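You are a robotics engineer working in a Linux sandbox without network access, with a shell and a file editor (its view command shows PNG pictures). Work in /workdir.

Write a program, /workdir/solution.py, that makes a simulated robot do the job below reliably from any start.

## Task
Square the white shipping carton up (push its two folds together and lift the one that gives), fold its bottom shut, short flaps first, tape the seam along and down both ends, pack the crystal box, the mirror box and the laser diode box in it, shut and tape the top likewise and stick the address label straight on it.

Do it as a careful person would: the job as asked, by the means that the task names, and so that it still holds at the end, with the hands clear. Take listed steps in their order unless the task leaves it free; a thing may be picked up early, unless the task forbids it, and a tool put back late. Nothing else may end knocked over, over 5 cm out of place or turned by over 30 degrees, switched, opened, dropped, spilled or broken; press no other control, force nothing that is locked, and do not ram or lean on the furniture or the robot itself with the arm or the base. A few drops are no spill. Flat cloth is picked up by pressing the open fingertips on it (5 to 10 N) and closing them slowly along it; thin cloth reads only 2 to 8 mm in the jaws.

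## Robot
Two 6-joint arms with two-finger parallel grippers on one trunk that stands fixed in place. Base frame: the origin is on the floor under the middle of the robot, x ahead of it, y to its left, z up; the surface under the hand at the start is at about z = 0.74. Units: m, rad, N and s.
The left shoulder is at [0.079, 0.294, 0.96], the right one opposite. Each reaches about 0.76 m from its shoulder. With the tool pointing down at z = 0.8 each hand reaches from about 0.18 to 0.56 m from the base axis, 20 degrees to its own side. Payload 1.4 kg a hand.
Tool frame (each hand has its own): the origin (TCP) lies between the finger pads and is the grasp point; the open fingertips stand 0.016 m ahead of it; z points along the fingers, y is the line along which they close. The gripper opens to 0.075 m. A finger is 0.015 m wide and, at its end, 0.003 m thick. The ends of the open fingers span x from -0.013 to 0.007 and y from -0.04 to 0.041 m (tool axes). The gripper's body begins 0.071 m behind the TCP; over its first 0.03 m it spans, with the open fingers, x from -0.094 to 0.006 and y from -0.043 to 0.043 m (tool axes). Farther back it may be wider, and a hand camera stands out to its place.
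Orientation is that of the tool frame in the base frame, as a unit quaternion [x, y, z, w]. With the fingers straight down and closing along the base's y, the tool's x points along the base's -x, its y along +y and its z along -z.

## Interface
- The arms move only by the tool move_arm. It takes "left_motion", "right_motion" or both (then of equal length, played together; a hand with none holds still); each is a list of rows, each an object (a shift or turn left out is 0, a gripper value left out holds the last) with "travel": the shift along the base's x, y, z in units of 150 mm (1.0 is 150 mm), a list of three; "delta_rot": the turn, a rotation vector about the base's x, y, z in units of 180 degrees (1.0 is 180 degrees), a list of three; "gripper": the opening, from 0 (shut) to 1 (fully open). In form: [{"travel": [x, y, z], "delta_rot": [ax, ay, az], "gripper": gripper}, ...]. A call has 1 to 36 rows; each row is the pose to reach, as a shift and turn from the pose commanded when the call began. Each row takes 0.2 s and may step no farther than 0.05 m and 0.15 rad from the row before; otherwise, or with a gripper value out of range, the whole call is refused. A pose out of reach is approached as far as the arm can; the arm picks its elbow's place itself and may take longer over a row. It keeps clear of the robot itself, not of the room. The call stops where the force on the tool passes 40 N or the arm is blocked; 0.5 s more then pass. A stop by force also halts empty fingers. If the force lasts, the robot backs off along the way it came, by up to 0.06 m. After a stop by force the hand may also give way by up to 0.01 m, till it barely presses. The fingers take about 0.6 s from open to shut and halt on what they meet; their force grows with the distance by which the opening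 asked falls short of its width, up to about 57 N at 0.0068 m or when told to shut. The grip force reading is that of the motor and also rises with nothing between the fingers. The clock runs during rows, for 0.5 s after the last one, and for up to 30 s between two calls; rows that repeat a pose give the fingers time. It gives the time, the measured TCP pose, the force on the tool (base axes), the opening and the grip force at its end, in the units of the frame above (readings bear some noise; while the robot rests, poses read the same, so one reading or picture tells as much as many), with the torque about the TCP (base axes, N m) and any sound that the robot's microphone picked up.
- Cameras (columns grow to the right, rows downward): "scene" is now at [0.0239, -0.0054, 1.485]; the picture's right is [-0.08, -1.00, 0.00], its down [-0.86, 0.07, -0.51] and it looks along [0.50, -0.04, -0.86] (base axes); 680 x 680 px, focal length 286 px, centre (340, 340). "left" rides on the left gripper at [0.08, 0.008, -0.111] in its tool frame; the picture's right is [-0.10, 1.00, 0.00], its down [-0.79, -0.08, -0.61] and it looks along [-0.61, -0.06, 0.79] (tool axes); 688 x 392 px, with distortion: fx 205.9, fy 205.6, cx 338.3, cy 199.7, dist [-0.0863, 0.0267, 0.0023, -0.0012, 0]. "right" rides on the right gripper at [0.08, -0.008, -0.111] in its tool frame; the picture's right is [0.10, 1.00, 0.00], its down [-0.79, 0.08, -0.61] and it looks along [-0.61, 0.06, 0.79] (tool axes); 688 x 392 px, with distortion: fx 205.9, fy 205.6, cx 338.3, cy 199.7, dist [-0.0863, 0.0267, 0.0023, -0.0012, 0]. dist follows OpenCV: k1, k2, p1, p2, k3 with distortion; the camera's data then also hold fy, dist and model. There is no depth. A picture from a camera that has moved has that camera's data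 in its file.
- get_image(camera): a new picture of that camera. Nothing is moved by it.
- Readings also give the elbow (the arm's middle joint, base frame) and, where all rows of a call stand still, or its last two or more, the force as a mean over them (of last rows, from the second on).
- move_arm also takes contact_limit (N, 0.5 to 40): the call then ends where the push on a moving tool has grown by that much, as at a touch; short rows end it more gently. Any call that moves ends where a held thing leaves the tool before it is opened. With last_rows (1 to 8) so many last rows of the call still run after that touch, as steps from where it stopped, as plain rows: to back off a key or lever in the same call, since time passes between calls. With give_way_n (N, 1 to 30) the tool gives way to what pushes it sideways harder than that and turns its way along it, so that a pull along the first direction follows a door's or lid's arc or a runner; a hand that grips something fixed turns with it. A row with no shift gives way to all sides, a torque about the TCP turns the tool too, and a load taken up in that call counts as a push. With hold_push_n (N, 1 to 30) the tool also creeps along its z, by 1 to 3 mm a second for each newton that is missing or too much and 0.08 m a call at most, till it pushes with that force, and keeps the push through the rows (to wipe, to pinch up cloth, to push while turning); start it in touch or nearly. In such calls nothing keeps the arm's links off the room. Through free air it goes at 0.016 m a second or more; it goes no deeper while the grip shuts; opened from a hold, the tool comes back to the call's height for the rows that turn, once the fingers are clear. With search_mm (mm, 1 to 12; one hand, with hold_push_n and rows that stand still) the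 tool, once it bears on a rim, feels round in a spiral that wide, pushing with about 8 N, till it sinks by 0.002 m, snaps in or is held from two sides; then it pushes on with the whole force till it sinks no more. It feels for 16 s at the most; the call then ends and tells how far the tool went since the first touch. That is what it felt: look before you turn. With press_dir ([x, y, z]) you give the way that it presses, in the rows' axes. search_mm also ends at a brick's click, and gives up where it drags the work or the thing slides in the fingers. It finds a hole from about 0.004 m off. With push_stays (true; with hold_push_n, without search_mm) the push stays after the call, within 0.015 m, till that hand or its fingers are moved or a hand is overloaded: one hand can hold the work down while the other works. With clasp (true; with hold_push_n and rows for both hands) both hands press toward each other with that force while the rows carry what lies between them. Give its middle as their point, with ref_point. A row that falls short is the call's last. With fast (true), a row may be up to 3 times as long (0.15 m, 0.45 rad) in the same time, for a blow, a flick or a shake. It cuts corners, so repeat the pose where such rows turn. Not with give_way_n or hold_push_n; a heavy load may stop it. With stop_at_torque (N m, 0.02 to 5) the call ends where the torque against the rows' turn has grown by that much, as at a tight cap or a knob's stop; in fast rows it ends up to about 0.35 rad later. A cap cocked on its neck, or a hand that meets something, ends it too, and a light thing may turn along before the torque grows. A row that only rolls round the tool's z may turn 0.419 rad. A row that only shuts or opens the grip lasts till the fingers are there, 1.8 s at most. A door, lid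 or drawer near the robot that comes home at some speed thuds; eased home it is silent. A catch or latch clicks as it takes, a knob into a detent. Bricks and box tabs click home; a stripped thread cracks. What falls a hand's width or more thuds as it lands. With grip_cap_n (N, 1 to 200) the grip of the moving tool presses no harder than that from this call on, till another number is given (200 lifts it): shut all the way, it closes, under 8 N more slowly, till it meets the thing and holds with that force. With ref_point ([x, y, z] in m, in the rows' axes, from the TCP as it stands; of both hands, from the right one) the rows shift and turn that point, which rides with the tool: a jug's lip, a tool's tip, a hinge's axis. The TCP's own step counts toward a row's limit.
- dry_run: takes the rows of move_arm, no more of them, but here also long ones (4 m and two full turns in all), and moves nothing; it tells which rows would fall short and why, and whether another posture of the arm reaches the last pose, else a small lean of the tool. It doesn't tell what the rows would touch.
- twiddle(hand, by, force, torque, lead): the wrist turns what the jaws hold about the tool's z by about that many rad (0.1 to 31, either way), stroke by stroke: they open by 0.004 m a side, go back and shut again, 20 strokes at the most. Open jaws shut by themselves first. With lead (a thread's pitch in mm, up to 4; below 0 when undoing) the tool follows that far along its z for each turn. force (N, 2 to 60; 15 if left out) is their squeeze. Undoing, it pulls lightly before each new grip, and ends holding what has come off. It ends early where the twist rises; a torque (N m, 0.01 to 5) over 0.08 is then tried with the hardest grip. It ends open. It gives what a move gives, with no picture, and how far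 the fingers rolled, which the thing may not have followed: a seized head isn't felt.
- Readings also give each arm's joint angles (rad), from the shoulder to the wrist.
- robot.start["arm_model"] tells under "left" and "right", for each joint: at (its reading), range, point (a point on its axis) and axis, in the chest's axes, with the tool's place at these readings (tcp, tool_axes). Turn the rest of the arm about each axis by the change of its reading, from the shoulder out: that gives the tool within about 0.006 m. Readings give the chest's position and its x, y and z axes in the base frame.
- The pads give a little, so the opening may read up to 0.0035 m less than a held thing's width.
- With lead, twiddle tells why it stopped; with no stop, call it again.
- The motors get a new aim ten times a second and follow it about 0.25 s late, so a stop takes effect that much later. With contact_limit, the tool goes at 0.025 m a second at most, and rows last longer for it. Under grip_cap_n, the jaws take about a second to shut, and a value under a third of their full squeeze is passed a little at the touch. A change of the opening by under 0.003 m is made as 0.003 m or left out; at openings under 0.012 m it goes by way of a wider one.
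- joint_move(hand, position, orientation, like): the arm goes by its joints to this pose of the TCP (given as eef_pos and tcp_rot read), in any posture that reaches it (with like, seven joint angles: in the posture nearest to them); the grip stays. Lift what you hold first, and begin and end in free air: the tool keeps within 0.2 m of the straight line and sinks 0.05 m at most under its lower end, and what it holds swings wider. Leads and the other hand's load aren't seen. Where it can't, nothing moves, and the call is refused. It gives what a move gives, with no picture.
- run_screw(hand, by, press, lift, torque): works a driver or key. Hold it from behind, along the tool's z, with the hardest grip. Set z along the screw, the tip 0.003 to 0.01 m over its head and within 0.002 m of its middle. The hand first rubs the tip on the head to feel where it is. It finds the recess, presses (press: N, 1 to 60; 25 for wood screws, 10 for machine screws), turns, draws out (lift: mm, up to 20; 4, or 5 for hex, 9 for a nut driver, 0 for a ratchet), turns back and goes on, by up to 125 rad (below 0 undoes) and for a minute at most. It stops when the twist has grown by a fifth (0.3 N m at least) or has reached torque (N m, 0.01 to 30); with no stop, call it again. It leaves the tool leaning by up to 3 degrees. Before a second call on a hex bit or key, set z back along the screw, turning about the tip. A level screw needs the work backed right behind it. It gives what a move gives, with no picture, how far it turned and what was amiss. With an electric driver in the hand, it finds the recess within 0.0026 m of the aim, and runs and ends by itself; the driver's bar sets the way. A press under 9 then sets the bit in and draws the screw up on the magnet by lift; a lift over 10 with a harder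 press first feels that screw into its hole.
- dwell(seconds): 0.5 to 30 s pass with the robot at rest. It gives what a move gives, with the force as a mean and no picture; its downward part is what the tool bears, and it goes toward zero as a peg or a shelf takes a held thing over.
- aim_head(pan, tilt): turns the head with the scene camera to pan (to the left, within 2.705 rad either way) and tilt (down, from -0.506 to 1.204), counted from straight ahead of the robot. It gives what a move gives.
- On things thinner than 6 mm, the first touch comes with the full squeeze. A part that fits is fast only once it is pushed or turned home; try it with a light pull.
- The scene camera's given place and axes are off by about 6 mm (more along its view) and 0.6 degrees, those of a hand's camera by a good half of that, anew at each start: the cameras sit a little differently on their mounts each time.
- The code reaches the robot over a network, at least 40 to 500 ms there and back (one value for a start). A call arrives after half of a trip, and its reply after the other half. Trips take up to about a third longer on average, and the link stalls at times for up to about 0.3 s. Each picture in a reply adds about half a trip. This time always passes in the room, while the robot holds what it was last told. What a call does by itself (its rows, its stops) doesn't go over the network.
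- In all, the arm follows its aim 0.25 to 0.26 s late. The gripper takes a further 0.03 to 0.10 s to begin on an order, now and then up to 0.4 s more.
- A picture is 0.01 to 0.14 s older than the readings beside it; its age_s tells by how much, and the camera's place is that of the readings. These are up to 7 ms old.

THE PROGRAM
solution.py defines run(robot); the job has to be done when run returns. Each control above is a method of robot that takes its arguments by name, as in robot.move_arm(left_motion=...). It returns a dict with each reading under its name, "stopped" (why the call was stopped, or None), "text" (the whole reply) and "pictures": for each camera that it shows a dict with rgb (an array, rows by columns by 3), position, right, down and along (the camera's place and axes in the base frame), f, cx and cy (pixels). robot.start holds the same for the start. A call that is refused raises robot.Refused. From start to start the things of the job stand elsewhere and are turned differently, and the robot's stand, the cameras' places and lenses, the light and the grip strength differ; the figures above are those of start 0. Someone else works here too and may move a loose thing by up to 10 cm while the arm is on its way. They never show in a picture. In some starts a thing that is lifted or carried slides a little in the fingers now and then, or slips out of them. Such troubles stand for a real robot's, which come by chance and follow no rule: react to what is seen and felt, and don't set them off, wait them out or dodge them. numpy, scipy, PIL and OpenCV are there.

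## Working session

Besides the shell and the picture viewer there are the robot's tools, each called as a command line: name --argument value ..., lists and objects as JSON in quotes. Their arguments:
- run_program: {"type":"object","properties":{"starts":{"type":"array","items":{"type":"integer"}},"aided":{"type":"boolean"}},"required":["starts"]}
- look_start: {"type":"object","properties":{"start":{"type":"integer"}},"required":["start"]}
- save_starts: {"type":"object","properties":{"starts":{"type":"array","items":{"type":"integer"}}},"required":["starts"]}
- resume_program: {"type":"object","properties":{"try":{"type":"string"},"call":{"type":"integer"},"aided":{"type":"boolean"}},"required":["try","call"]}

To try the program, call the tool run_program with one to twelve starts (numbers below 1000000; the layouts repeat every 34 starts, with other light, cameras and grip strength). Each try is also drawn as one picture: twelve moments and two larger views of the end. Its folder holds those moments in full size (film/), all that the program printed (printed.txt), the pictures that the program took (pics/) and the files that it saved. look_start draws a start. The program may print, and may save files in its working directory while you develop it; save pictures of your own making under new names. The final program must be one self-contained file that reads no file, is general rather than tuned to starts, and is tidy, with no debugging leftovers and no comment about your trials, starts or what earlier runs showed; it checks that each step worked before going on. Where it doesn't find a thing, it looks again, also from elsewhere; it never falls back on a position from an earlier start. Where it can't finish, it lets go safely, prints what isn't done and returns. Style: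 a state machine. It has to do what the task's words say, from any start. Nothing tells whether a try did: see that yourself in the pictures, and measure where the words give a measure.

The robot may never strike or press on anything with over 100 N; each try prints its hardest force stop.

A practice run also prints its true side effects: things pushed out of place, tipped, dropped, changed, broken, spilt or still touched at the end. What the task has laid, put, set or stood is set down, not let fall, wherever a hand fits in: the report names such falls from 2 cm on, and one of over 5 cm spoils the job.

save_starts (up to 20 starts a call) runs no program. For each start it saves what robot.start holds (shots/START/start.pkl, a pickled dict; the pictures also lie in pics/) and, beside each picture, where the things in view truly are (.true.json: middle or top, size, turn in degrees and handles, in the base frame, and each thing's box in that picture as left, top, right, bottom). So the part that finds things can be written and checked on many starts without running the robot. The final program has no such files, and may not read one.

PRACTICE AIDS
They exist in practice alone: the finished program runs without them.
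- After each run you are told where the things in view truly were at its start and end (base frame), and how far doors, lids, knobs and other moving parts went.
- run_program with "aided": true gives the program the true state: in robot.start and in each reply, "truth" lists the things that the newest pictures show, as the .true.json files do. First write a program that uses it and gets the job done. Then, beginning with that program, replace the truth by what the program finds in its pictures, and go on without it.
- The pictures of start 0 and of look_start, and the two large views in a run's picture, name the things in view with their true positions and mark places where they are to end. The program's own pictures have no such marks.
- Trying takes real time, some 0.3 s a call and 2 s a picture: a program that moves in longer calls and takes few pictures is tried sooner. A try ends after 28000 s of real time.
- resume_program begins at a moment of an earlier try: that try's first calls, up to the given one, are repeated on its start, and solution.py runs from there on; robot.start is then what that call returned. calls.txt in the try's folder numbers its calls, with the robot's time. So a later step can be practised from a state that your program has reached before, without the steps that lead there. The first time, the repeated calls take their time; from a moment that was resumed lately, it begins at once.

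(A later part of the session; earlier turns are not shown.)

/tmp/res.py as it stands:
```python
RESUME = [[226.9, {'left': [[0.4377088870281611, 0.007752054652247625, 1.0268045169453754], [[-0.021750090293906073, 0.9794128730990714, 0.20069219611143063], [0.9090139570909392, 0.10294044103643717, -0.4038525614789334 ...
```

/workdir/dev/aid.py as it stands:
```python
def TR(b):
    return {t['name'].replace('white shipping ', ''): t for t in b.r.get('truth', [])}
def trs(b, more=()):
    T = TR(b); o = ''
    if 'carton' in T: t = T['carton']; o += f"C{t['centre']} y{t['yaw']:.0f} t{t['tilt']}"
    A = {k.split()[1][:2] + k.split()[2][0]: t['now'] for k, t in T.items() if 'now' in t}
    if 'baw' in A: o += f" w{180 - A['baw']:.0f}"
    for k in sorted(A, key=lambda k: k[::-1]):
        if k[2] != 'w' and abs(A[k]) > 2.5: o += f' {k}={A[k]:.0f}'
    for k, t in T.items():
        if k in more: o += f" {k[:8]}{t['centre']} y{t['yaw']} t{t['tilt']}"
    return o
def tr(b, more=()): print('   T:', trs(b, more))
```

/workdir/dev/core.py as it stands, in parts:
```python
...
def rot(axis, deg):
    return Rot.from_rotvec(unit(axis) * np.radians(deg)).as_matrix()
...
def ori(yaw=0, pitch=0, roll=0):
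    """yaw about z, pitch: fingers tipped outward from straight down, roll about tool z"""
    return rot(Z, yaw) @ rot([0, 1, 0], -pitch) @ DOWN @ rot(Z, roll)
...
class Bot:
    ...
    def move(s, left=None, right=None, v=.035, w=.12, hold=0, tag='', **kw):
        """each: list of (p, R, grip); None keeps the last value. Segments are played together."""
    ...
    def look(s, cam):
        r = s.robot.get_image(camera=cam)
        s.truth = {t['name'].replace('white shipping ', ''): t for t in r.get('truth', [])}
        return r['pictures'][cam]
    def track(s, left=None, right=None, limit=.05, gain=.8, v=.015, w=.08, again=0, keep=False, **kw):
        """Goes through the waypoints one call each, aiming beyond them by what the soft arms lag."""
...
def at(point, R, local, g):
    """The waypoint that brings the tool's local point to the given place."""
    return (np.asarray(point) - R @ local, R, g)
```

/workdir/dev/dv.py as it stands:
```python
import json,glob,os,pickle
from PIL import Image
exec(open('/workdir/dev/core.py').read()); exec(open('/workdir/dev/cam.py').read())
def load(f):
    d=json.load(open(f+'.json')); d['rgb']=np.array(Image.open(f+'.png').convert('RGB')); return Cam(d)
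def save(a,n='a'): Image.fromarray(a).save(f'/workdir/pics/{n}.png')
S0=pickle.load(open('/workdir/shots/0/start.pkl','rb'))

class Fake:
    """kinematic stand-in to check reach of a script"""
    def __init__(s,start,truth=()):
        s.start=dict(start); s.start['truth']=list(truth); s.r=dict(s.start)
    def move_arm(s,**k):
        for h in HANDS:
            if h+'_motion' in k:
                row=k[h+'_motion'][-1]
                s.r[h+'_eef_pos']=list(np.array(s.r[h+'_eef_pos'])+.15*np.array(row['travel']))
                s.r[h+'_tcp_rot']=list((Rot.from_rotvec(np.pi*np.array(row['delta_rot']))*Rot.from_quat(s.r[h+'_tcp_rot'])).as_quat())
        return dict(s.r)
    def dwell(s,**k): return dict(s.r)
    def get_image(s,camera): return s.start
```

```bash
cd /workdir; cat dev/e9.py; cat dev/e8.py; cat dev/mkr.sh dev/mk.sh dev/cm.py dev/sheet.py
```

```text
def run(robot):
    b=Bot(robot); b.verbose=False
    def loc():
        b.look('scene')
        t=b.truth['carton']; M=rot(Z,t['yaw']+90); C=np.array(t['centre'])+M@[.0765,0,0]; C[2]=.915; return C,M
    C,M=loc()
    def S(h,x,z,th,g,y=.08,f=-1):
        s=SIDE[h]
        return at(C+M@[.075+x,s*y,z],M@rot([0,1,0],-th)@ori(-90*s,35),[.006,f*s*g/2,.016],g)
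    both=lambda L:{h:[S(h,*a) for a in L] for h in HANDS}
    X=-.04; D=-.014
    b.move(**both([(X,.075,20,.075,.095)]))
    b.track(**both([(X,z,20,.075) for z in (.035,.005,D,D)]),tag='down',gain=.9)
    b.track(**both([(X,D,24,.064),(X,D,28,.056),(X,D,34,.05),(X,D,42,.045),(X,D,48,.04)]),keep=True,tag='bend'); b.look('scene')
    b.track(**both([(-.028,.024,48,.046,.08,1),(-.036,.02,35,.06,.08,1),(-.04,.012,22,.07,.08,1),(-.04,.003,10,.07,.08,1),(-.04,0,5,.07,.08,1)]),keep=True,tag='flat'); b.look('scene')
def run(robot):
    b=Bot(robot); b.verbose=False
    def loc():
        b.look('scene')
        t=b.truth['carton']; M=rot(Z,t['yaw']+90); C=np.array(t['centre'])+M@[.076,0,0]; C[2]=.916; print(C); return C,M
    def st(tag):
        print(tag,*[f"{h[0]} lag{np.round(b.lag[h][0]*1e3).astype(int).tolist()} F{b.force(h).tolist()}" for h in b.lag]); tr(b)
    C,M=loc()
    def fl(h,a,r=.058,off=.0):
        s=SIDE[h]; a_=np.radians(a)
        return at(C+M@[0,s*(.111-r*np.sin(a_)+off*np.cos(a_)),r*np.cos(a_)+off*np.sin(a_)],M@ori(-90*s,30),[0,0,.016],0)
    def back(h,d):
        s=SIDE[h]; return at(C+M@[0,s*(.113+d),-.015],M@ori(-90*s,45),[-.01,0,.016],.06)
    for h,o in (('right','left'),('left','right')):
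        s=SIDE[o]
        b.move(**{h:[fl(h,0,off=.04)],o:[at(C+M@[0,s*.15,.06],M@ori(-90*s,35),[0,0,.016],None),back(o,.025)]},tag='near')
        b.track(**{h:[fl(h,0,off=.02)]+[fl(h,a) for a in (0,15,30,45,60,75,90)],o:[back(o,.01),back(o,0)]},tag='fold')
        b.move(**{h:[(b.pose(h)[0]+.06*Z,)],o:[back(o,.03)]},v=.02,tag='up')
        b.move(**{o:[fl(o,0,off=.04)]})
        C,M=loc()
    def strad(h,x,z,th,g,fing=-1):
        s=SIDE[h]; R=M@rot([0,1,0],-th)@ori(-90*s,25)
        return at(C+M@[.077+x,s*.07,z+.003],R,[.004,fing*s*(g/2+.002),.016],g)
    both=lambda L:{h:[strad(h,*a) for a in L] for h in HANDS}
    b.move(**{h:[(strad(h,-.055,.09,10,.075)[0]+M@[0,SIDE[h]*.06,-.01],strad(h,-.055,.09,10,.075)[1],0.),strad(h,-.055,.085,10,.075)] for h in HANDS}); b.look('scene')
    D=-.018
    b.track(**both([(-.055,z,10,.075) for z in (.04,.01,D,D)]),tag='down')
    b.track(**both([(-.055,D,th,.075) for th in (28,45)]),keep=True,tag='pitch')
    b.track(**both([(-.055,D,45,g) for g in (.066,.057,.048,.044)]),keep=True,tag='close'); b.look('scene')
    b.track(**both([(-.035,.028,45,.044,1),(-.042,.02,32,.05,1),(-.047,.008,20,.055,1),(-.048,-.004,10,.055,1),(-.048,-.008,10,.055,1)]),keep=True,tag='flat'); b.look('scene')
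    b.move(**both([(-.035,.05,10,.07,1),(-.035,.09,15,.07,1)]),v=.015); tr(b); b.look('scene')
#!/bin/bash
# usage: mkr.sh run call files...  -> solution.py with the commanded pose of that moment
cd /workdir/dev; r=$1; c=$2; shift 2
python3 - "$r" "$c" > /tmp/res.py <<'P'
import sys,glob
d=glob.glob('/workdir/runs/'+sys.argv[1]+'*')[0]
t=[float(l.split()[1]) for l in open(d+'/calls.txt') if l.split()[0]==sys.argv[2]][0]
L=[eval(l)[:2] for l in open(d+'/cmds.txt')]
print('RESUME =',[l for l in L if l[0]<=t+.01][-1:])
P
cat /tmp/res.py "$@" > /workdir/solution.py; python3 -m py_compile /workdir/solution.py
#!/bin/bash
# usage: mk.sh files...   -> concatenates into solution.py
cd /workdir/dev; cat "$@" > /workdir/solution.py; python3 -m py_compile /workdir/solution.py
import sys,glob,numpy as np
from scipy.spatial.transform import Rotation as Rot
d=sorted(glob.glob('/workdir/runs/'+sys.argv[1]+'*'))[-1]
L=[eval(l) for l in open(d+'/cmds.txt')]
for t,c,r,*x in eval('L['+(sys.argv[2] if len(sys.argv)>2 else ':')+']'):
    o=f'{t:6.1f}'
    for h in ('left','right'):
        p=np.array(r[h+'_eef_pos']); e=p-c[h][0]; a=np.degrees((Rot.from_quat(r[h+'_tcp_rot'])*Rot.from_matrix(c[h][1]).inv()).magnitude())
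        o+=f" {h[0]} {np.round(p*1e3).astype(int).tolist()} e{np.round(e*1e3).astype(int).tolist()} a{a:.0f} F{np.round(r[h+'_wrist_force']).astype(int).tolist()}"
    print(o.replace(', ',','),*x)
import sys,glob,os
from PIL import Image, ImageDraw
# sheet.py run pattern lastN [cols] [crop] [scale]
runs=sorted(glob.glob('/workdir/runs/*'),key=lambda d:int(os.path.basename(d).split('_')[0]))
run=runs[-1] if sys.argv[1]=='last' else [r for r in runs if os.path.basename(r).startswith(sys.argv[1])][-1]
fs=[]
for p in sys.argv[2].split(','): fs+=glob.glob(run+'/pics/*'+p+'.png')
fs=sorted(set(fs),key=lambda f:int(os.path.basename(f).split('_')[0]))
a=sys.argv[3]; fs=fs[-int(a):] if ':' not in a else eval('fs['+a+']')
cols=int(sys.argv[4]) if len(sys.argv)>4 else 3
crop=eval(sys.argv[5]) if len(sys.argv)>5 and sys.argv[5]!='-' else (180,180,560,450)
sc=float(sys.argv[6]) if len(sys.argv)>6 else 1
w,h=int((crop[2]-crop[0])*sc),int((crop[3]-crop[1])*sc)
W=Image.new('RGB',(w*cols,h*((len(fs)+cols-1)//cols)))
for i,f in enumerate(fs):
    im=Image.open(f)
    if 'scene' in f: im=im.crop(crop)
    else: im=im.rotate(180); cw=min(688,int(392*w/h)); im=im.crop((344-cw//2,0,344+cw//2,392))
    im=im.resize((w,h),Image.LANCZOS); ImageDraw.Draw(im).text((3,3),os.path.basename(f)[:-4],fill=(255,0,255)); W.paste(im,((i%cols)*w,(i//cols)*h))
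W.save('/workdir/pics/a.png'); print(run,len(fs),W.size)
```

View /workdir/start0/pics/000_scene.png

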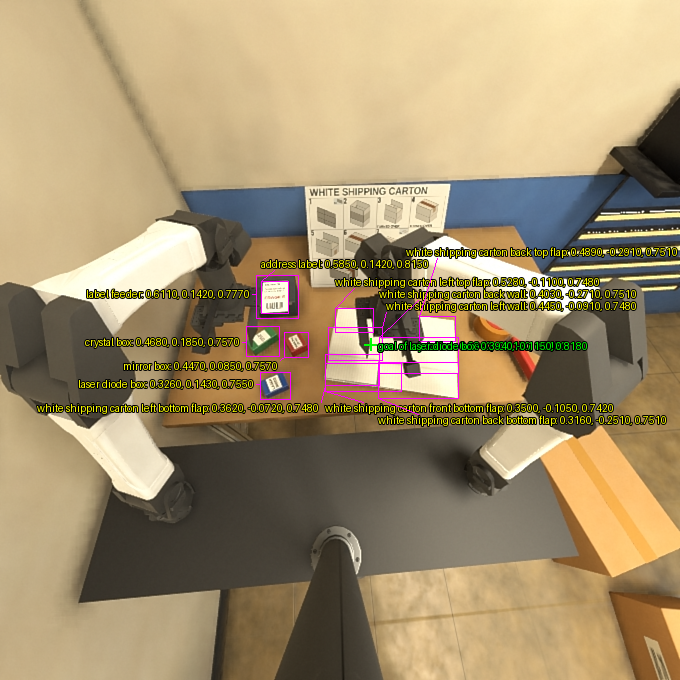

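```bash
cd /workdir; python3 dev/cm.py 025 | cut -c1-260; cat runs/025*/solution.py | tail -30
```

```text
 229.0 l [450,27,1007] e[-5,-6,-14] a2 F[4,-2,2] r [375,-162,1018] e[2,2,-3] a1 F[3,1,1]  C[0.312, -0.079, 0.866] y-84 t90 w87 leb=42 rib=46
 230.6 l [454,8,981] e[-3,-5,-4] a3 F[0,1,3] r [371,-140,970] e[1,1,-1] a1 F[4,0,4] down C[0.313, -0.079, 0.866] y-84 t90 w87 leb=53 rib=53
 231.8 l [457,4,965] e[-2,-12,7] a4 F[-2,1,2] r [372,-137,946] e[2,5,5] a1 F[2,1,3] down C[0.313, -0.079, 0.866] y-84 t90 w87 leb=71 rib=76
 233.1 l [461,3,949] e[2,-20,16] a7 F[0,-2,3] r [373,-137,930] e[4,8,11] a2 F[0,0,3] down C[0.315, -0.081, 0.866] y-84 t90 w88 leb=89 rib=92
 234.1 l [463,8,943] e[7,-24,20] a8 F[-4,0,3] r [371,-138,923] e[5,10,10] a3 F[2,2,4] down C[0.314, -0.081, 0.866] y-84 t90 w88 leb=96 rib=99
 235.2 l [460,12,938] e[12,-24,22] a9 F[1,-2,4] r [370,-141,920] e[4,9,7] a2 F[0,0,3] bend C[0.314, -0.081, 0.866] y-84 t90 w89 bab=4 leb=98 rib=104
 236.6 l [456,12,938] e[17,-24,30] a10 F[4,-4,6] r [368,-142,920] e[2,9,5] a2 F[2,2,2] bend C[0.315, -0.081, 0.866] y-84 t90 w89 bab=19 leb=87 rib=104
 238.6 l [449,8,934] e[0,0,0] a0 F[0,0,1] r [370,-138,925] e[0,0,0] a0 F[-1,0,2] bend C[0.315, -0.08, 0.866] y-84 t89 w88 bab=37 leb=88 rib=99
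 239.7 l [445,10,931] e[0,0,0] a0 F[0,-1,0] r [370,-140,925] e[0,0,0] a0 F[0,1,2] bend C[0.315, -0.078, 0.866] y-83 t90 w88 bab=44 leb=88 rib=99
 241.2 l [439,18,926] e[13,-17,30] a7 F[4,-3,3] r [371,-143,925] e[3,7,8] a2 F[1,1,4] bend C[0.313, -0.076, 0.866] y-82 t90 w88 bab=54 leb=90 rib=99
 242.2 l [437,17,925] e[10,-13,31] a6 F[-1,1,5] r [371,-143,925] e[3,6,10] a3 F[-3,1,3] bend C[0.313, -0.075, 0.866] y-81 t90 w88 bab=56 leb=90 rib=99
 245.1 l [438,17,925] e[10,-13,31] a6 F[0,0,3] r [430,-143,1001] e[-1,0,0] a0 F[-6,-1,-2]  C[0.313, -0.075, 0.866] y-81 t90 w88 bab=56 leb=90 rib=89
 246.6 l [438,17,925] e[10,-13,31] a6 F[0,1,4] r [430,-133,972] e[1,0,1] a0 F[1,0,0] take C[0.313, -0.075, 0.866] y-81 t90 w88 bab=56 leb=90 rib=89
 247.6 l [438,17,925] e[10,-13,31] a6 F[0,0,4] r [438,-130,963] e[9,3,5] a2 F[5,-1,3] take C[0.313, -0.075, 0.866] y-81 t90 w88 bab=56 leb=90 rib=89
 248.5 l [438,17,925] e[10,-13,31] a6 F[-2,1,3] r [437,-131,962] e[15,4,12] a5 F[-2,0,2] take C[0.313, -0.075, 0.866] y-81 t90 w88 bab=56 leb=90 rib=89
 251.9 l [412,6,949] e[2,-1,4] a1 F[-2,2,-1] r [429,-132,961] e[7,3,10] a3 F[-1,0,1] open C[0.248, -0.083, 0.866] y-83 t90 w88 bab=23 leb=86 rib=86
 254.1 l [405,41,1013] e[-1,3,-9] a2 F[0,-1,-2] r [429,-132,960] e[6,3,10] a3 F[0,-1,1] leave C[0.24, -0.035, 0.91] y-85 t85 w88 bab=18 leb=84 rib=86
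 255.3 l [405,41,1013] e[-1,3,-10] a2 F[0,-1,0] r [416,-136,938] e[0,0,3] a1 F[2,0,1] flat C[0.24, -0.035, 0.91] y-85 t85 w88 bab=18 leb=84 rib=86
 256.2 l [405,41,1013] e[-1,3,-10] a2 F[-1,0,-1] r [427,-133,935] e[0,1,3] a0 F[-1,-1,1] flat C[0.24, -0.035, 0.91] y-85 t85 w88 bab=18 leb=84 rib=86
 257.3 l [405,41,1013] e[-1,3,-9] a2 F[0,0,-1] r [429,-134,928] e[0,0,1] a0 F[2,0,0] flat C[0.24, -0.035, 0.91] y-85 t85 w88 bab=18 leb=84 rib=86
 258.2 l [405,41,1013] e[-1,3,-9] a2 F[0,0,-2] r [429,-133,928] e[-1,0,-1] a1 F[1,0,0] flat C[0.24, -0.035, 0.91] y-85 t85 w88 bab=18 leb=84 rib=86
    T = TR(b); o = ''
    if 'carton' in T: t = T['carton']; o += f"C{t['centre']} y{t['yaw']:.0f} t{t['tilt']}"
    A = {k.split()[1][:2] + k.split()[2][0]: t['now'] for k, t in T.items() if 'now' in t}
    if 'baw' in A: o += f" w{180 - A['baw']:.0f}"
    for k in sorted(A, key=lambda k: k[::-1]):
        if k[2] != 'w' and abs(A[k]) > 2.5: o += f' {k}={A[k]:.0f}'
    for k, t in T.items():
        if k in more: o += f" {k[:8]}{t['centre']} y{t['yaw']} t{t['tilt']}"
    return o
def tr(b, more=()): print('   T:', trs(b, more))
def run(robot):
    b=Bot(robot); b.verbose=False
    def loc():
        b.look('scene')
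        t=b.truth['carton']; M=rot(Z,t['yaw']+90); C=np.array(t['centre'])+M@[.0765,0,0]; C[2]=.915; return C,M
    C,M=loc()
    def A(x,z,th,g,y=.07,gc=None):
        p,R,g=at(C+M@[.075+x,y,z],M@rot([0,1,0],-th)@ori(-90,42),[.006,-g/2,.016],g)
        return p,R,g if gc is None else gc
    def B(x,y,z,th=0):
        return at(C+M@[x,y,z],M@rot([0,1,0],-th)@ori(90,38),[.005,0,.016],0)
    b.move(left=[A(-.025,.075,25,.075,.09)],right=[B(-.025,-.085,.09)])
    D=-.008
    b.track(left=[A(-.025,z,25,.075) for z in (.04,.01,D,D)],right=[B(-.025,-.062,z) for z in (.04,.01,-.008,-.008)],tag='down')
    b.track(left=[A(-.015,D,32,.052),A(-.007,D,38,.03),A(-.003,-.005,44,.014),A(-.002,-.003,52,.008),A(-.002,-.003,58,.008)],right=[B(-.025,-.062,-.008)],keep=True,again=1,tag='bend'); b.look('scene')
    b.move(right=[B(-.035,-.07,.06),B(.035,-.07,.07)],v=.02)
    b.track(right=[B(.035,-.06,.04),B(.035,-.06,.028),B(.035,-.06,.024)],tag='take'); b.look('scene')
    b.move(left=[A(-.012,0,55,.025),A(-.04,0,35,.06),A(-.075,.002,20,.075)],v=.012,tag='open')
    b.move(left=[A(-.075,.08,20,.075,.1)],v=.012,tag='leave')
    b.track(right=[B(.035,-.06,z) for z in (.015,.005,0,0)],keep=True,tag='flat'); b.look('scene')
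```

```bash
cd /workdir; ls -la pics | head -40; for r in runs/*; do echo $r $(ls $r/pics 2>/dev/null | wc -l); done; cat shots/20/pics/000_scene.true.json | python3 -c "
import json,sys
for t in json.load(sys.stdin): print(t)" 2>/dev/null | cut -c1-400 | head -40
```

```text
total 9824
drwxr-xr-x 2 agent agent    4096 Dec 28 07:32 .
drwxr-xr-x 8 agent agent    4096 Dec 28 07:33 ..
-rw-r--r-- 1 agent agent  432348 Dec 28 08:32 a.png
-rw-r--r-- 1 agent agent  952446 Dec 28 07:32 b.png
-rw-r--r-- 1 agent agent 3076680 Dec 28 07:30 sheet0.png
-rw-r--r-- 1 agent agent 3030022 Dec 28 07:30 sheet1.png
-rw-r--r-- 1 agent agent 2549329 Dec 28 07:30 sheet2.png
runs/002_start1 6
runs/004_start1 20
runs/005_start1 28
runs/006_start1 42
runs/007_start1 10
runs/008_start20 22
runs/009_start20 4
runs/010_start20 8
runs/011_start20 20
runs/012_start20 20
runs/013_start20 16
runs/014_start20 12
runs/015_start20 14
runs/016_start20 16
runs/017_start20 14
runs/018_start20 8
runs/019_start20 12
runs/020_start20 14
runs/021_start20 14
runs/022_start20 10
runs/023_start20 12
runs/024_start20 8
runs/025_start20 8
runs/026_start20 6
time_s
things
```

```bash
cd /workdir; python3 -c "
import json
d=json.load(open('shots/20/pics/000_scene.true.json'))
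for t in d['things']: print(t)" | cut -c1-420; python3 - <<'P'
from PIL import Image
im=Image.open('/workdir/shots/0/pics/000_scene.png').crop((295,175,460,295)).resize((990,720),Image.LANCZOS); im.save('/workdir/pics/a.png')
P
ls runs/004_start1/pics runs/005_start1/pics
```

```text
{'name': 'white shipping carton', 'centre': [0.41, -0.111, 0.742], 'size': [0.22, 0.101, 0.004], 'yaw': -88.0, 'tilt': 0, 'foot_top_z': [0.74, 0.743]}
{'name': 'crystal box', 'centre': [0.315, 0.209, 0.757], 'size': [0.04, 0.085, 0.035], 'yaw': 171.0, 'tilt': 0, 'foot_top_z': [0.74, 0.775], 'box': [258, 371, 292, 393]}
{'name': 'white shipping carton inside', 'top': [0.365, -0.113, 0.818], 'size': [0.208, 0.138], 'yaw': -88.0}
{'name': 'mirror box', 'centre': [0.371, 0.118, 0.757], 'size': [0.05, 0.05, 0.035], 'yaw': -10.0, 'tilt': 0, 'foot_top_z': [0.74, 0.775], 'box': [298, 356, 319, 377]}
{'name': 'laser diode box', 'centre': [0.462, 0.199, 0.755], 'size': [0.045, 0.065, 0.03], 'yaw': 42.0, 'tilt': 0, 'foot_top_z': [0.74, 0.77], 'box': [274, 333, 299, 352]}
{'name': 'address label', 'centre': [0.578, 0.125, 0.815], 'size': [0.076, 0.114, 0.0], 'yaw': -105.0, 'tilt': 0, 'foot_top_z': [0.814, 0.816], 'box': [299, 287, 328, 318]}
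{'name': 'white shipping carton front bottom flap', 'centre': [0.321, -0.114, 0.742], 'handles': [[0.29, -0.079, 0.742]], 'moves': 'turns', 'axis': [-0.03, 1.0, 0.0], 'pivot': [0.359, -0.113, 0.742], 'now': 0.0, 'shut_open': [90.0, 0.0], 'box': [348, 376, 422, 401]}
{'name': 'white shipping carton left bottom flap', 'centre': [0.324, -0.079, 0.748], 'handles': [[0.295, -0.104, 0.749]], 'moves': 'turns', 'axis': [0.03, -1.0, 0.03], 'pivot': [0.362, -0.078, 0.748], 'now': 0.0, 'shut_open': [90.0, 0.0], 'box': [348, 373, 398, 398]}
{'name': 'white shipping carton back bottom flap', 'centre': [0.326, -0.264, 0.751], 'handles': [[0.297, -0.301, 0.751]], 'moves': 'turns', 'axis': [0.03, -1.0, 0.0], 'pivot': [0.364, -0.263, 0.751], 'now': 0.0, 'shut_open': [90.0, 0.0], 'box': [398, 375, 475, 401]}
{'name': 'white shipping carton left wall', 'centre': [0.409, -0.076, 0.748], 'moves': 'turns', 'axis': [-1.0, -0.03, 0.0], 'pivot': [0.411, -0.151, 0.749], 'now': 2.0, 'shut_open': [90.0, 0.0], 'box': [347, 347, 397, 374]}
{'name': 'white shipping carton back wall', 'centre': [0.415, -0.261, 0.751], 'moves': 'turns', 'axis': [-1.0, -0.03, 0.0], 'pivot': [0.418, -0.371, 0.749], 'now': 178.0, 'shut_open': [90.0, 0.0], 'box': [395, 346, 470, 377]}
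{'name': 'white shipping carton left top flap', 'centre': [0.493, -0.073, 0.748], 'handles': [[0.523, -0.072, 0.748]], 'moves': 'turns', 'axis': [-0.03, 1.0, -0.03], 'pivot': [0.455, -0.075, 0.748], 'now': 0.0, 'shut_open': [90.0, 0.0], 'box': [348, 327, 385, 347]}
{'name': 'white shipping carton front top flap', 'centre': [0.498, -0.108, 0.742], 'handles': [[0.528, -0.107, 0.742]], 'moves': 'turns', 'axis': [0.03, -1.0, 0.0], 'pivot': [0.46, -0.11, 0.742], 'now': 0.0, 'shut_open': [90.0, 0.0]}
{'name': 'white shipping carton back top flap', 'centre': [0.503, -0.258, 0.751], 'handles': [[0.533, -0.257, 0.751]], 'moves': 'turns', 'axis': [-0.03, 1.0, 0.0], 'pivot': [0.465, -0.259, 0.751], 'now': 0.0, 'shut_open': [90.0, 0.0], 'box': [394, 327, 461, 347]}
{'name': 'label feeder', 'centre': [0.604, 0.119, 0.777], 'size': [0.12, 0.118, 0.075], 'yaw': -105.0, 'tilt': 0, 'foot_top_z': [0.74, 0.815], 'box': [296, 281, 337, 325]}
runs/004_start1/pics:
000_left.json
000_left.png
000_right.json
000_right.png
000_scene.json
000_scene.png
003_scene.json
003_scene.png
005_right.json
005_right.png
009_right.json
009_right.png
011_right.json
011_right.png
013_right.json
013_right.png
017_left.json
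017_left.png
020_left.json
020_left.png

runs/005_start1/pics:
000_left.json
000_left.png
000_right.json
000_right.png
000_scene.json
000_scene.png
007_right.json
007_right.png
011_right.json
011_right.png
016_right.json
016_right.png
021_right.json
021_right.png
026_right.json
026_right.png
031_right.json
031_right.png
036_right.json
036_right.png
041_left.json
041_left.png
044_left.json
044_left.png
046_left.json
046_left.png
049_left.json
049_left.png
```

View /workdir/pics/b.png

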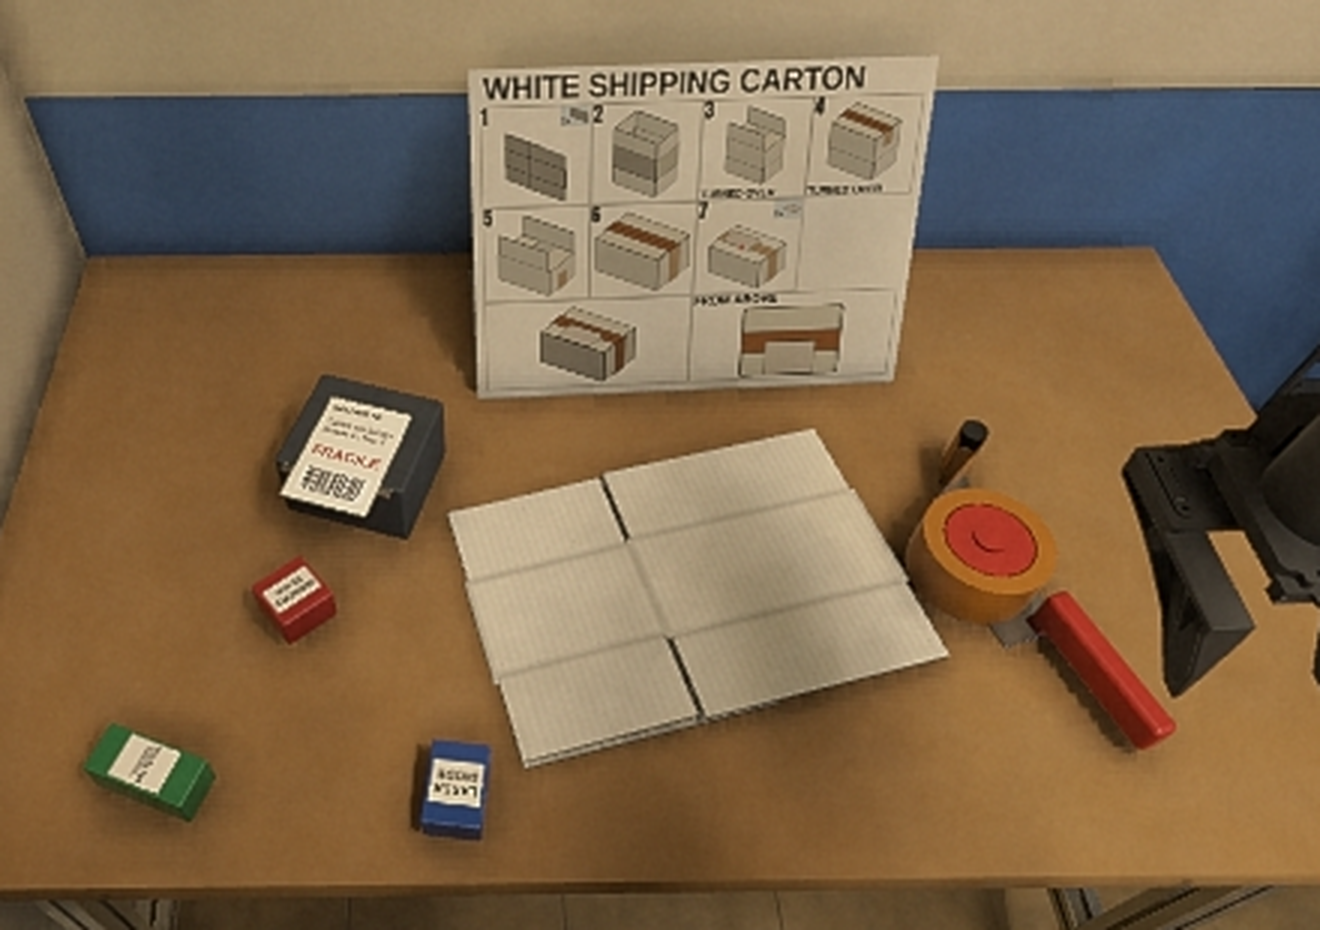

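```bash
cd /workdir; python3 dev/sheet.py 005 right 8 4 "(0,0,480,392)" 0.85; cat dev/e3.py; tail -25 runs/012*/solution.py; cat dev/s1.py
```

```text
/workdir/runs/005_start1 8 (1632, 666)
def settle(b,h,p,R,n=2,**kw):
    for i in range(n):
        pm,Rm=b.pose(h); pc,Rc=b.cmd[h]
        b.go(h,pc+p-pm,R@Rm.T@Rc,**kw)
ROLLER=np.array([.2345,-.0325,0])
GX=-.012
def gunR(t,e):
    """gun axes for travel t and handle elevation e"""
    x=-(np.cos(np.radians(e))*t+np.sin(np.radians(e))*Z); z=np.cross(Z,t)
    return np.column_stack([x,np.cross(z,x),z])
TG=np.diag([1.,-1,-1])
def tool(roller,t,e):
    G=gunR(t,e); return roller-G@(ROLLER-[GX,0,-.004]),G@TG
def run(robot):
    b=Bot(robot); Y=np.array([0,1.,0])
    p,R=b.pose('right')
    robot.joint_move(hand='right',position=[.5,-.3,1.09],orientation=Rot.from_matrix(ori(0,85)).as_quat().tolist()); b.cmd['right']=(np.array([.5,-.3,1.09]),ori(0,85))
    def press(y,e,d,**k):
        p,R=tool(np.array([.45,y,.765-d]),Y,e); b.go('right',p,rot([0,1,0],d*60)@R,tag=f'y{y} e{e} d{d}',**k)
    press(-.35,90,-.07); press(-.35,90,.07,v=.006); press(-.28,90,.07,v=.006); b.look('left'); 
    press(-.35,90,.07,v=.006); b.look('left')
    press(-.33,115,.04,v=.006,w=.04); press(-.33,128,.04,v=.006,w=.04);press(-.26,128,.04,v=.006); b.look('left'); b.look('scene')
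    press(-.26,50,.02,v=.01,w=.05); press(-.18,50,.02,v=.006); b.look('left'); b.look('scene')
def tool(roller,t,e):
    G=gunR(t,e); return roller-G@(ROLLER-[GX,0,-.004]),G@TG
def run(robot):
    b=Bot(robot)
    b.move(left=[([.27,.33,.98],ori(0,10))],right=[([.35,-.42,.93],ori(0,0))])
    b.look('right'); t=b.truth['red tape gun']; H=np.array(t['handles'][0]); y=t['yaw']
    P=H+rot(Z,y)@[GX,0,-.004]
    b.go("right",P+[0,0,.08],ori(y,18),.05); b.go('right',P,v=.015); b.go('right',None,None,0,hold=3)
    Q=np.array([.42,-.45,P[2]])
    b.move(right=[(P+.06*Z,),(Q+.06*Z,ori(-110,18)),(Q+.003*Z,)],v=.02); b.go('right',None,None,.05,hold=3); b.look('right')
    b.go('right',Q+.08*Z); 
    t=b.truth['red tape gun']; H=np.array(t['handles'][0]); y=t['yaw']; print(t)
    P=H+rot(Z,y)@[GX,0,-.004]
    b.move(right=[(P+.08*Z,ori(-20,0)),(P+.08*Z,ori(y+180,0))]); b.go('right',P,v=.015); b.go('right',None,None,0,hold=3)
    Y=np.array([0,1.,0])
    b.move(right=[(P+.15*Z,),([.46,-.45,1.03],ori(40,40)),tool(np.array([.52,-.56,.83]),Y,90)])
    b.go('left',[.50,-.12,.90],ori(-90,50))
    settle(b,'right',*tool(np.array([.52,-.56,.80]),Y,90)); b.look('scene'); print(b.truth.get('red tape gun')); b.look('left')
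    p,R=b.cmd['right']
    for dz in (.03,.045,.06,.075):
        b.go('right',p-dz*Z,v=.005)
    b.look('left')
    for dy in (.02,.04,.06,.09,.12,.15):
        b.go('right',p-.075*Z+dy*Y,v=.006)
    b.look('left'); b.look('scene')
exec(open('/workdir/dev/dv.py').read())
import itertools
ROLLER=np.array([.2345,-.0325,0])
def gunR(t,e):
    x=-(np.cos(np.radians(e))*t+np.sin(np.radians(e))*Z); z=np.cross(Z,t)
    return np.column_stack([x,np.cross(z,x),z])
def TG(p,rev):
    z=np.array([np.sin(np.radians(p)),0,-np.cos(np.radians(p))])
    return frame(z,[1 if rev else -1,0,0])
def chain(h,p,R):
    q=joints(h,p,R)
    if q is None: return None
    az,sh,el,wp=q[:4]; r=np.array([np.cos(az),np.sin(az),0]); S=np.array([.06,.3*SIDE[h],.96])+.02*r
    E=S+.264*(np.sin(sh)*r+np.cos(sh)*Z); dip=wp+sh+el-np.pi/2
    W=p-R@[.044,0,.1662]; J=W-.074*(np.cos(dip)*r-np.sin(dip)*Z)
    return S,E,J,W,p-R@[.044,0,.08],p+R@[.085,0,-.111]
def clear(pts):
    m=1
    for P,r in zip(pts[2:],(.04,.04,.05,.02)):
        d=np.linalg.norm([max(P[0]-.152,0),max(P[2]-.893,0)])-r
        m=min(m,d,np.hypot(P[0]+.0,P[1])-.035-r,P[2]-.74-r)
    return m
def path(C,t,top,e0,e1):
    L=.11+.0125
    return [(C-L*t+(top-.06)*Z,e0),(C-L*t+(top+.0125)*Z,e0),(C+(top+.0125)*Z,(e0+e1)/2),(C+L*t+(top+.0125)*Z,e1+15),(C+L*t+(top-.06)*Z,e1)]
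if __name__=='__main__':
  for h in HANDS:
   for rev in (0,1):
    for e0,e1 in ((110,35),(130,0)):
     res=[]
     for a,p,x,y,gx in itertools.product(range(-180,180,15),(-30,-15,0,15,30,45,60),(.36,.42,.48),np.arange(-.3,.21,.1),(.02,)):
        t=np.array([-np.cos(np.radians(a)),np.sin(np.radians(a)),0]); m=9; c=1
        for top in (.92,.845):
            for r,e in path(np.array([x,y,0]),t,top,e0,e1):
                G=gunR(t,e); P=r-G@(ROLLER-[gx,0,0]); R=G@TG(p,rev)
                m=min(m,margin(h,P,R))
                if m<0: break
                c=min(c,clear(chain(h,P,R)))
            if m<0: break
        if m>0.02 and c>0: res.append((round(m,2),round(c,3),a,p,x,round(y,2)))
     res.sort(reverse=True); print(h,'rev',rev,e0,e1,len(res))
     best={}
     for r in res: best.setdefault(r[2],r)
     for a in sorted(best): print('    ',[float(v) for v in best[a]])
```

View /workdir/pics/a.png

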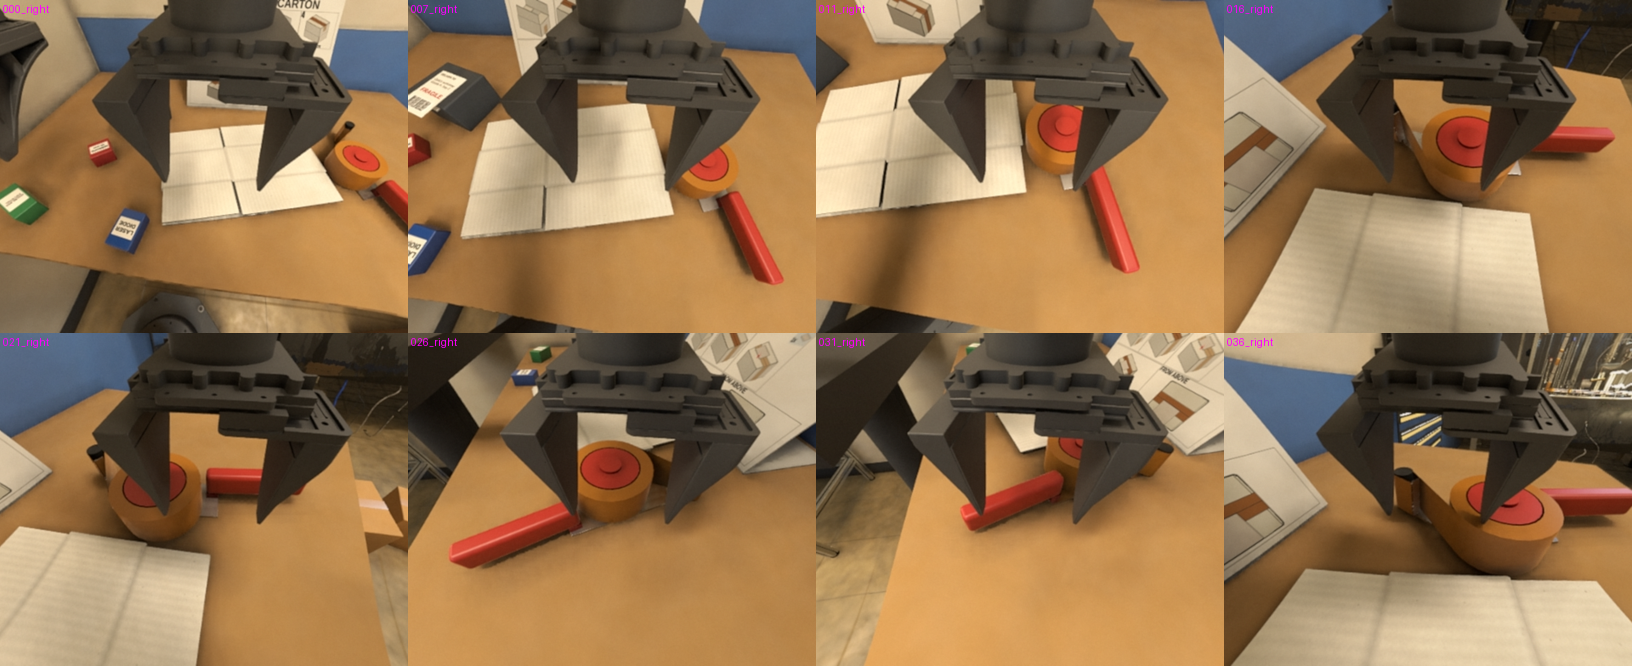

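```bash
cd /workdir; python3 - <<'P'
from PIL import Image, ImageDraw
import glob
fs=sorted(glob.glob('runs/006*/pics/*.png'))+sorted(glob.glob('runs/012*/pics/*left.png'))+sorted(glob.glob('runs/013*/pics/*left.png'))+sorted(glob.glob('runs/014*/pics/*left.png'))
fs=[f for f in fs if 'scene' not in f and '/000_' not in f]
print(len(fs))
W=Image.new('RGB',(6*275,157*((len(fs)+5)//6)))
for i,f in enumerate(fs):
    im=Image.open(f).rotate(180).resize((275,157),Image.LANCZOS); ImageDraw.Draw(im).text((2,2),f[5:8]+f[-14:-4],fill=(255,0,255)); W.paste(im,((i%6)*275,(i//6)*157))
W.save('pics/a.png')
P
```

```text
19
```

View /workdir/pics/a.png

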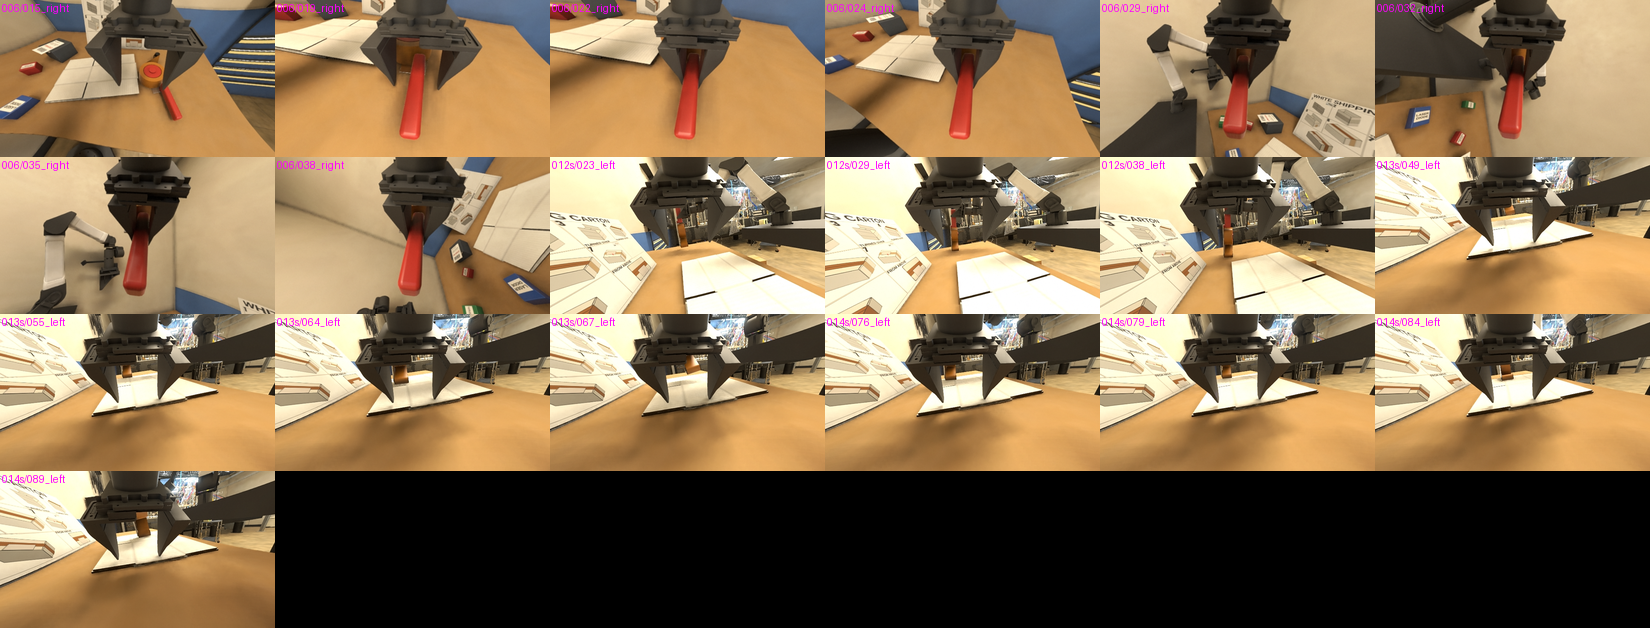

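```bash
cd /workdir; python3 - <<'P'
from PIL import Image, ImageDraw
W=Image.new('RGB',(1600,800))
a=Image.open('runs/005_start1/pics/036_right.png').rotate(180).crop((280,130,440,290)).resize((800,800),Image.BICUBIC)
b=Image.open('runs/005_start1/pics/021_right.png').rotate(180).crop((190,110,370,290)).resize((800,800),Image.BICUBIC)
W.paste(a,(0,0));W.paste(b,(800,0));W.save('pics/a.png')
P
python3 -c "
import json
for s in (1,0,5):
  d=json.load(open(f'/workdir/shots/{s}/pics/000_scene.true.json'))
  for t in d['things']:
    if 'gun' in t['name'] or 'tape' in t['name'] or 'goal' in t['name']: print(t)"; ls runs/014*/ ; cat runs/014*/calls.txt | tail -3
```

```text
{'name': 'red tape gun', 'centre': [0.472, -0.453, 0.769], 'size': [0.307, 0.125, 0.058], 'yaw': 19.0, 'tilt': 0, 'foot_top_z': [0.74, 0.798], 'handles': [[0.389, -0.5, 0.769]], 'box': [482, 337, 572, 420]}
calls.txt
cmds.txt
film
film.png
pics
printed.txt
solution.py
67 129.2 s move_arm
68 129.5 s get_image
69 130.2 s get_image
```

View /workdir/pics/a.png

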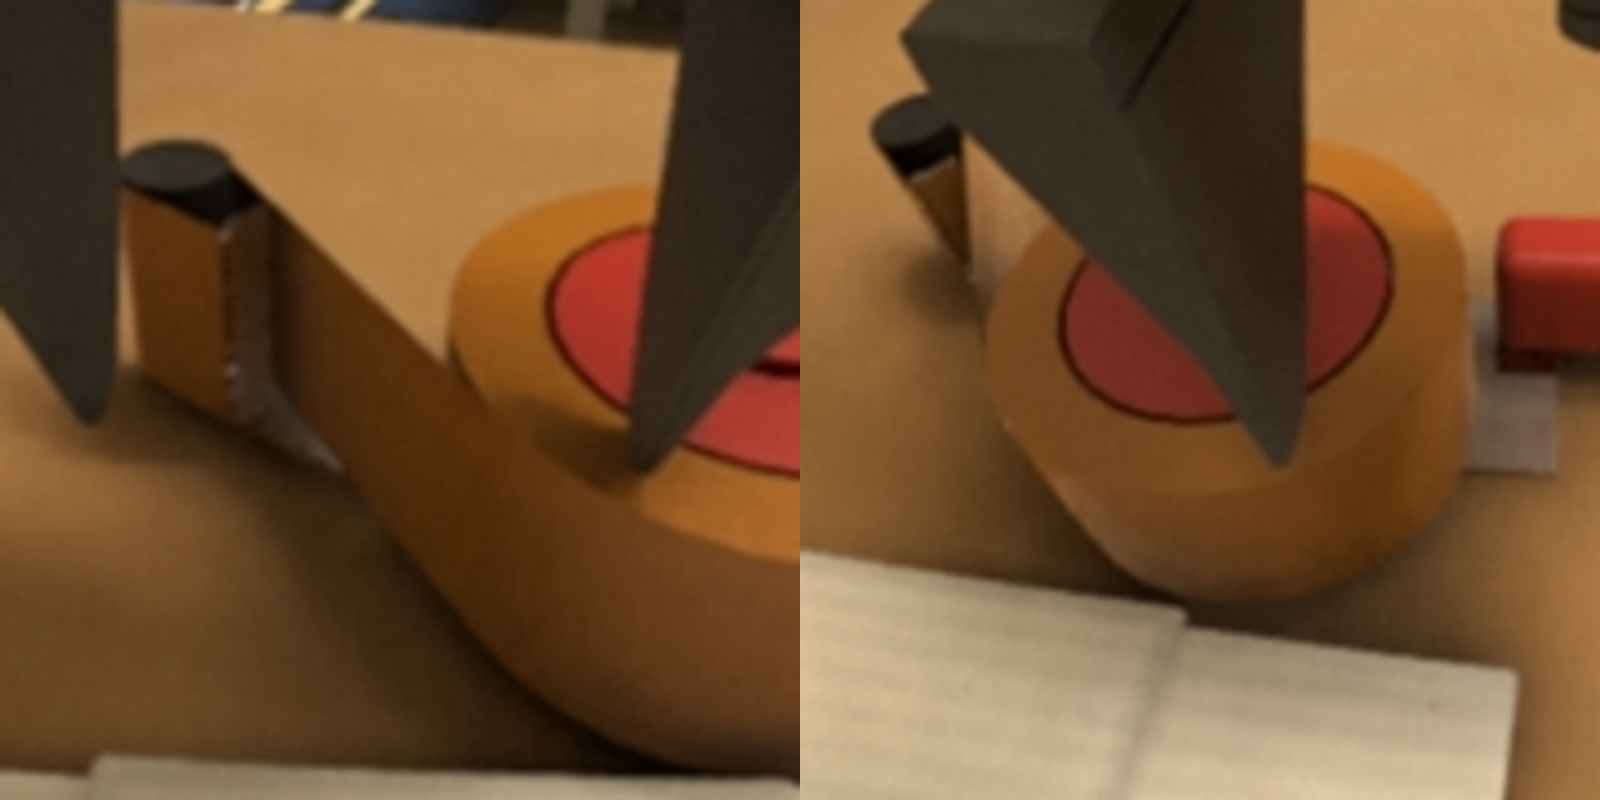

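```bash
cd /workdir; cat > dev/e11.py <<'E'
def run(robot):
    b=Bot(robot); b.verbose=False
    def loc():
        b.look('scene')
        t=b.truth['carton']; M=rot(Z,t['yaw']+90); C=np.array(t['centre'])+M@[.0765,0,0]; C[2]=.915; return C,M
    C,M=loc()
    def A(x,z,th,g,y=.068,f=-1):
        return at(C+M@[x,y,z],M@rot([0,1,0],-th)@ori(-90,40),[.006,f*g/2,.016],g)
    def B(x,y,z,g,th=0,tilt=30,gc=None):
        p,R,g=at(C+M@[x,y,z],M@rot([0,1,0],-th)@ori(90,tilt),[.005,0,.016],g)
        return p,R,g if gc is None else gc
    b.move(left=[A(.04,.085,15,.075,.09)],right=[B(-.0755,-.085,.10,.05)])
    D=-.012
    b.track(left=[A(.035,z,15,.075) for z in (.04,.01,D,D)],right=[B(-.0755,-.068,z,.05) for z in (.04,.01,-.02,-.02)],tag='down')
    b.move(right=[(None,None,0)],hold=5,grip_cap_n=15,tag='pinch'); b.look('scene')
    H=B(-.0755,-.068,-.02,0)
    b.track(left=[A(.03,D,28,.075),A(.022,D,38,.066),A(.015,D,48,.056),A(.012,D,55,.048),A(.012,D,55,.045)],right=[H],keep=True,tag='bend'); b.look('scene')
    b.track(left=[A(.03,.026,45,.04,f=1),A(.026,.016,35,.03,f=1),A(.025,.006,25,.015,f=1),A(.025,0,20,.012,f=1),A(.025,-.005,20,.012,f=1)],right=[H],keep=True,tag='flat'); b.look('scene')
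E
dev/mkr.sh 021 83 core.py aid.py e11.py
```

```text
(no output)
```

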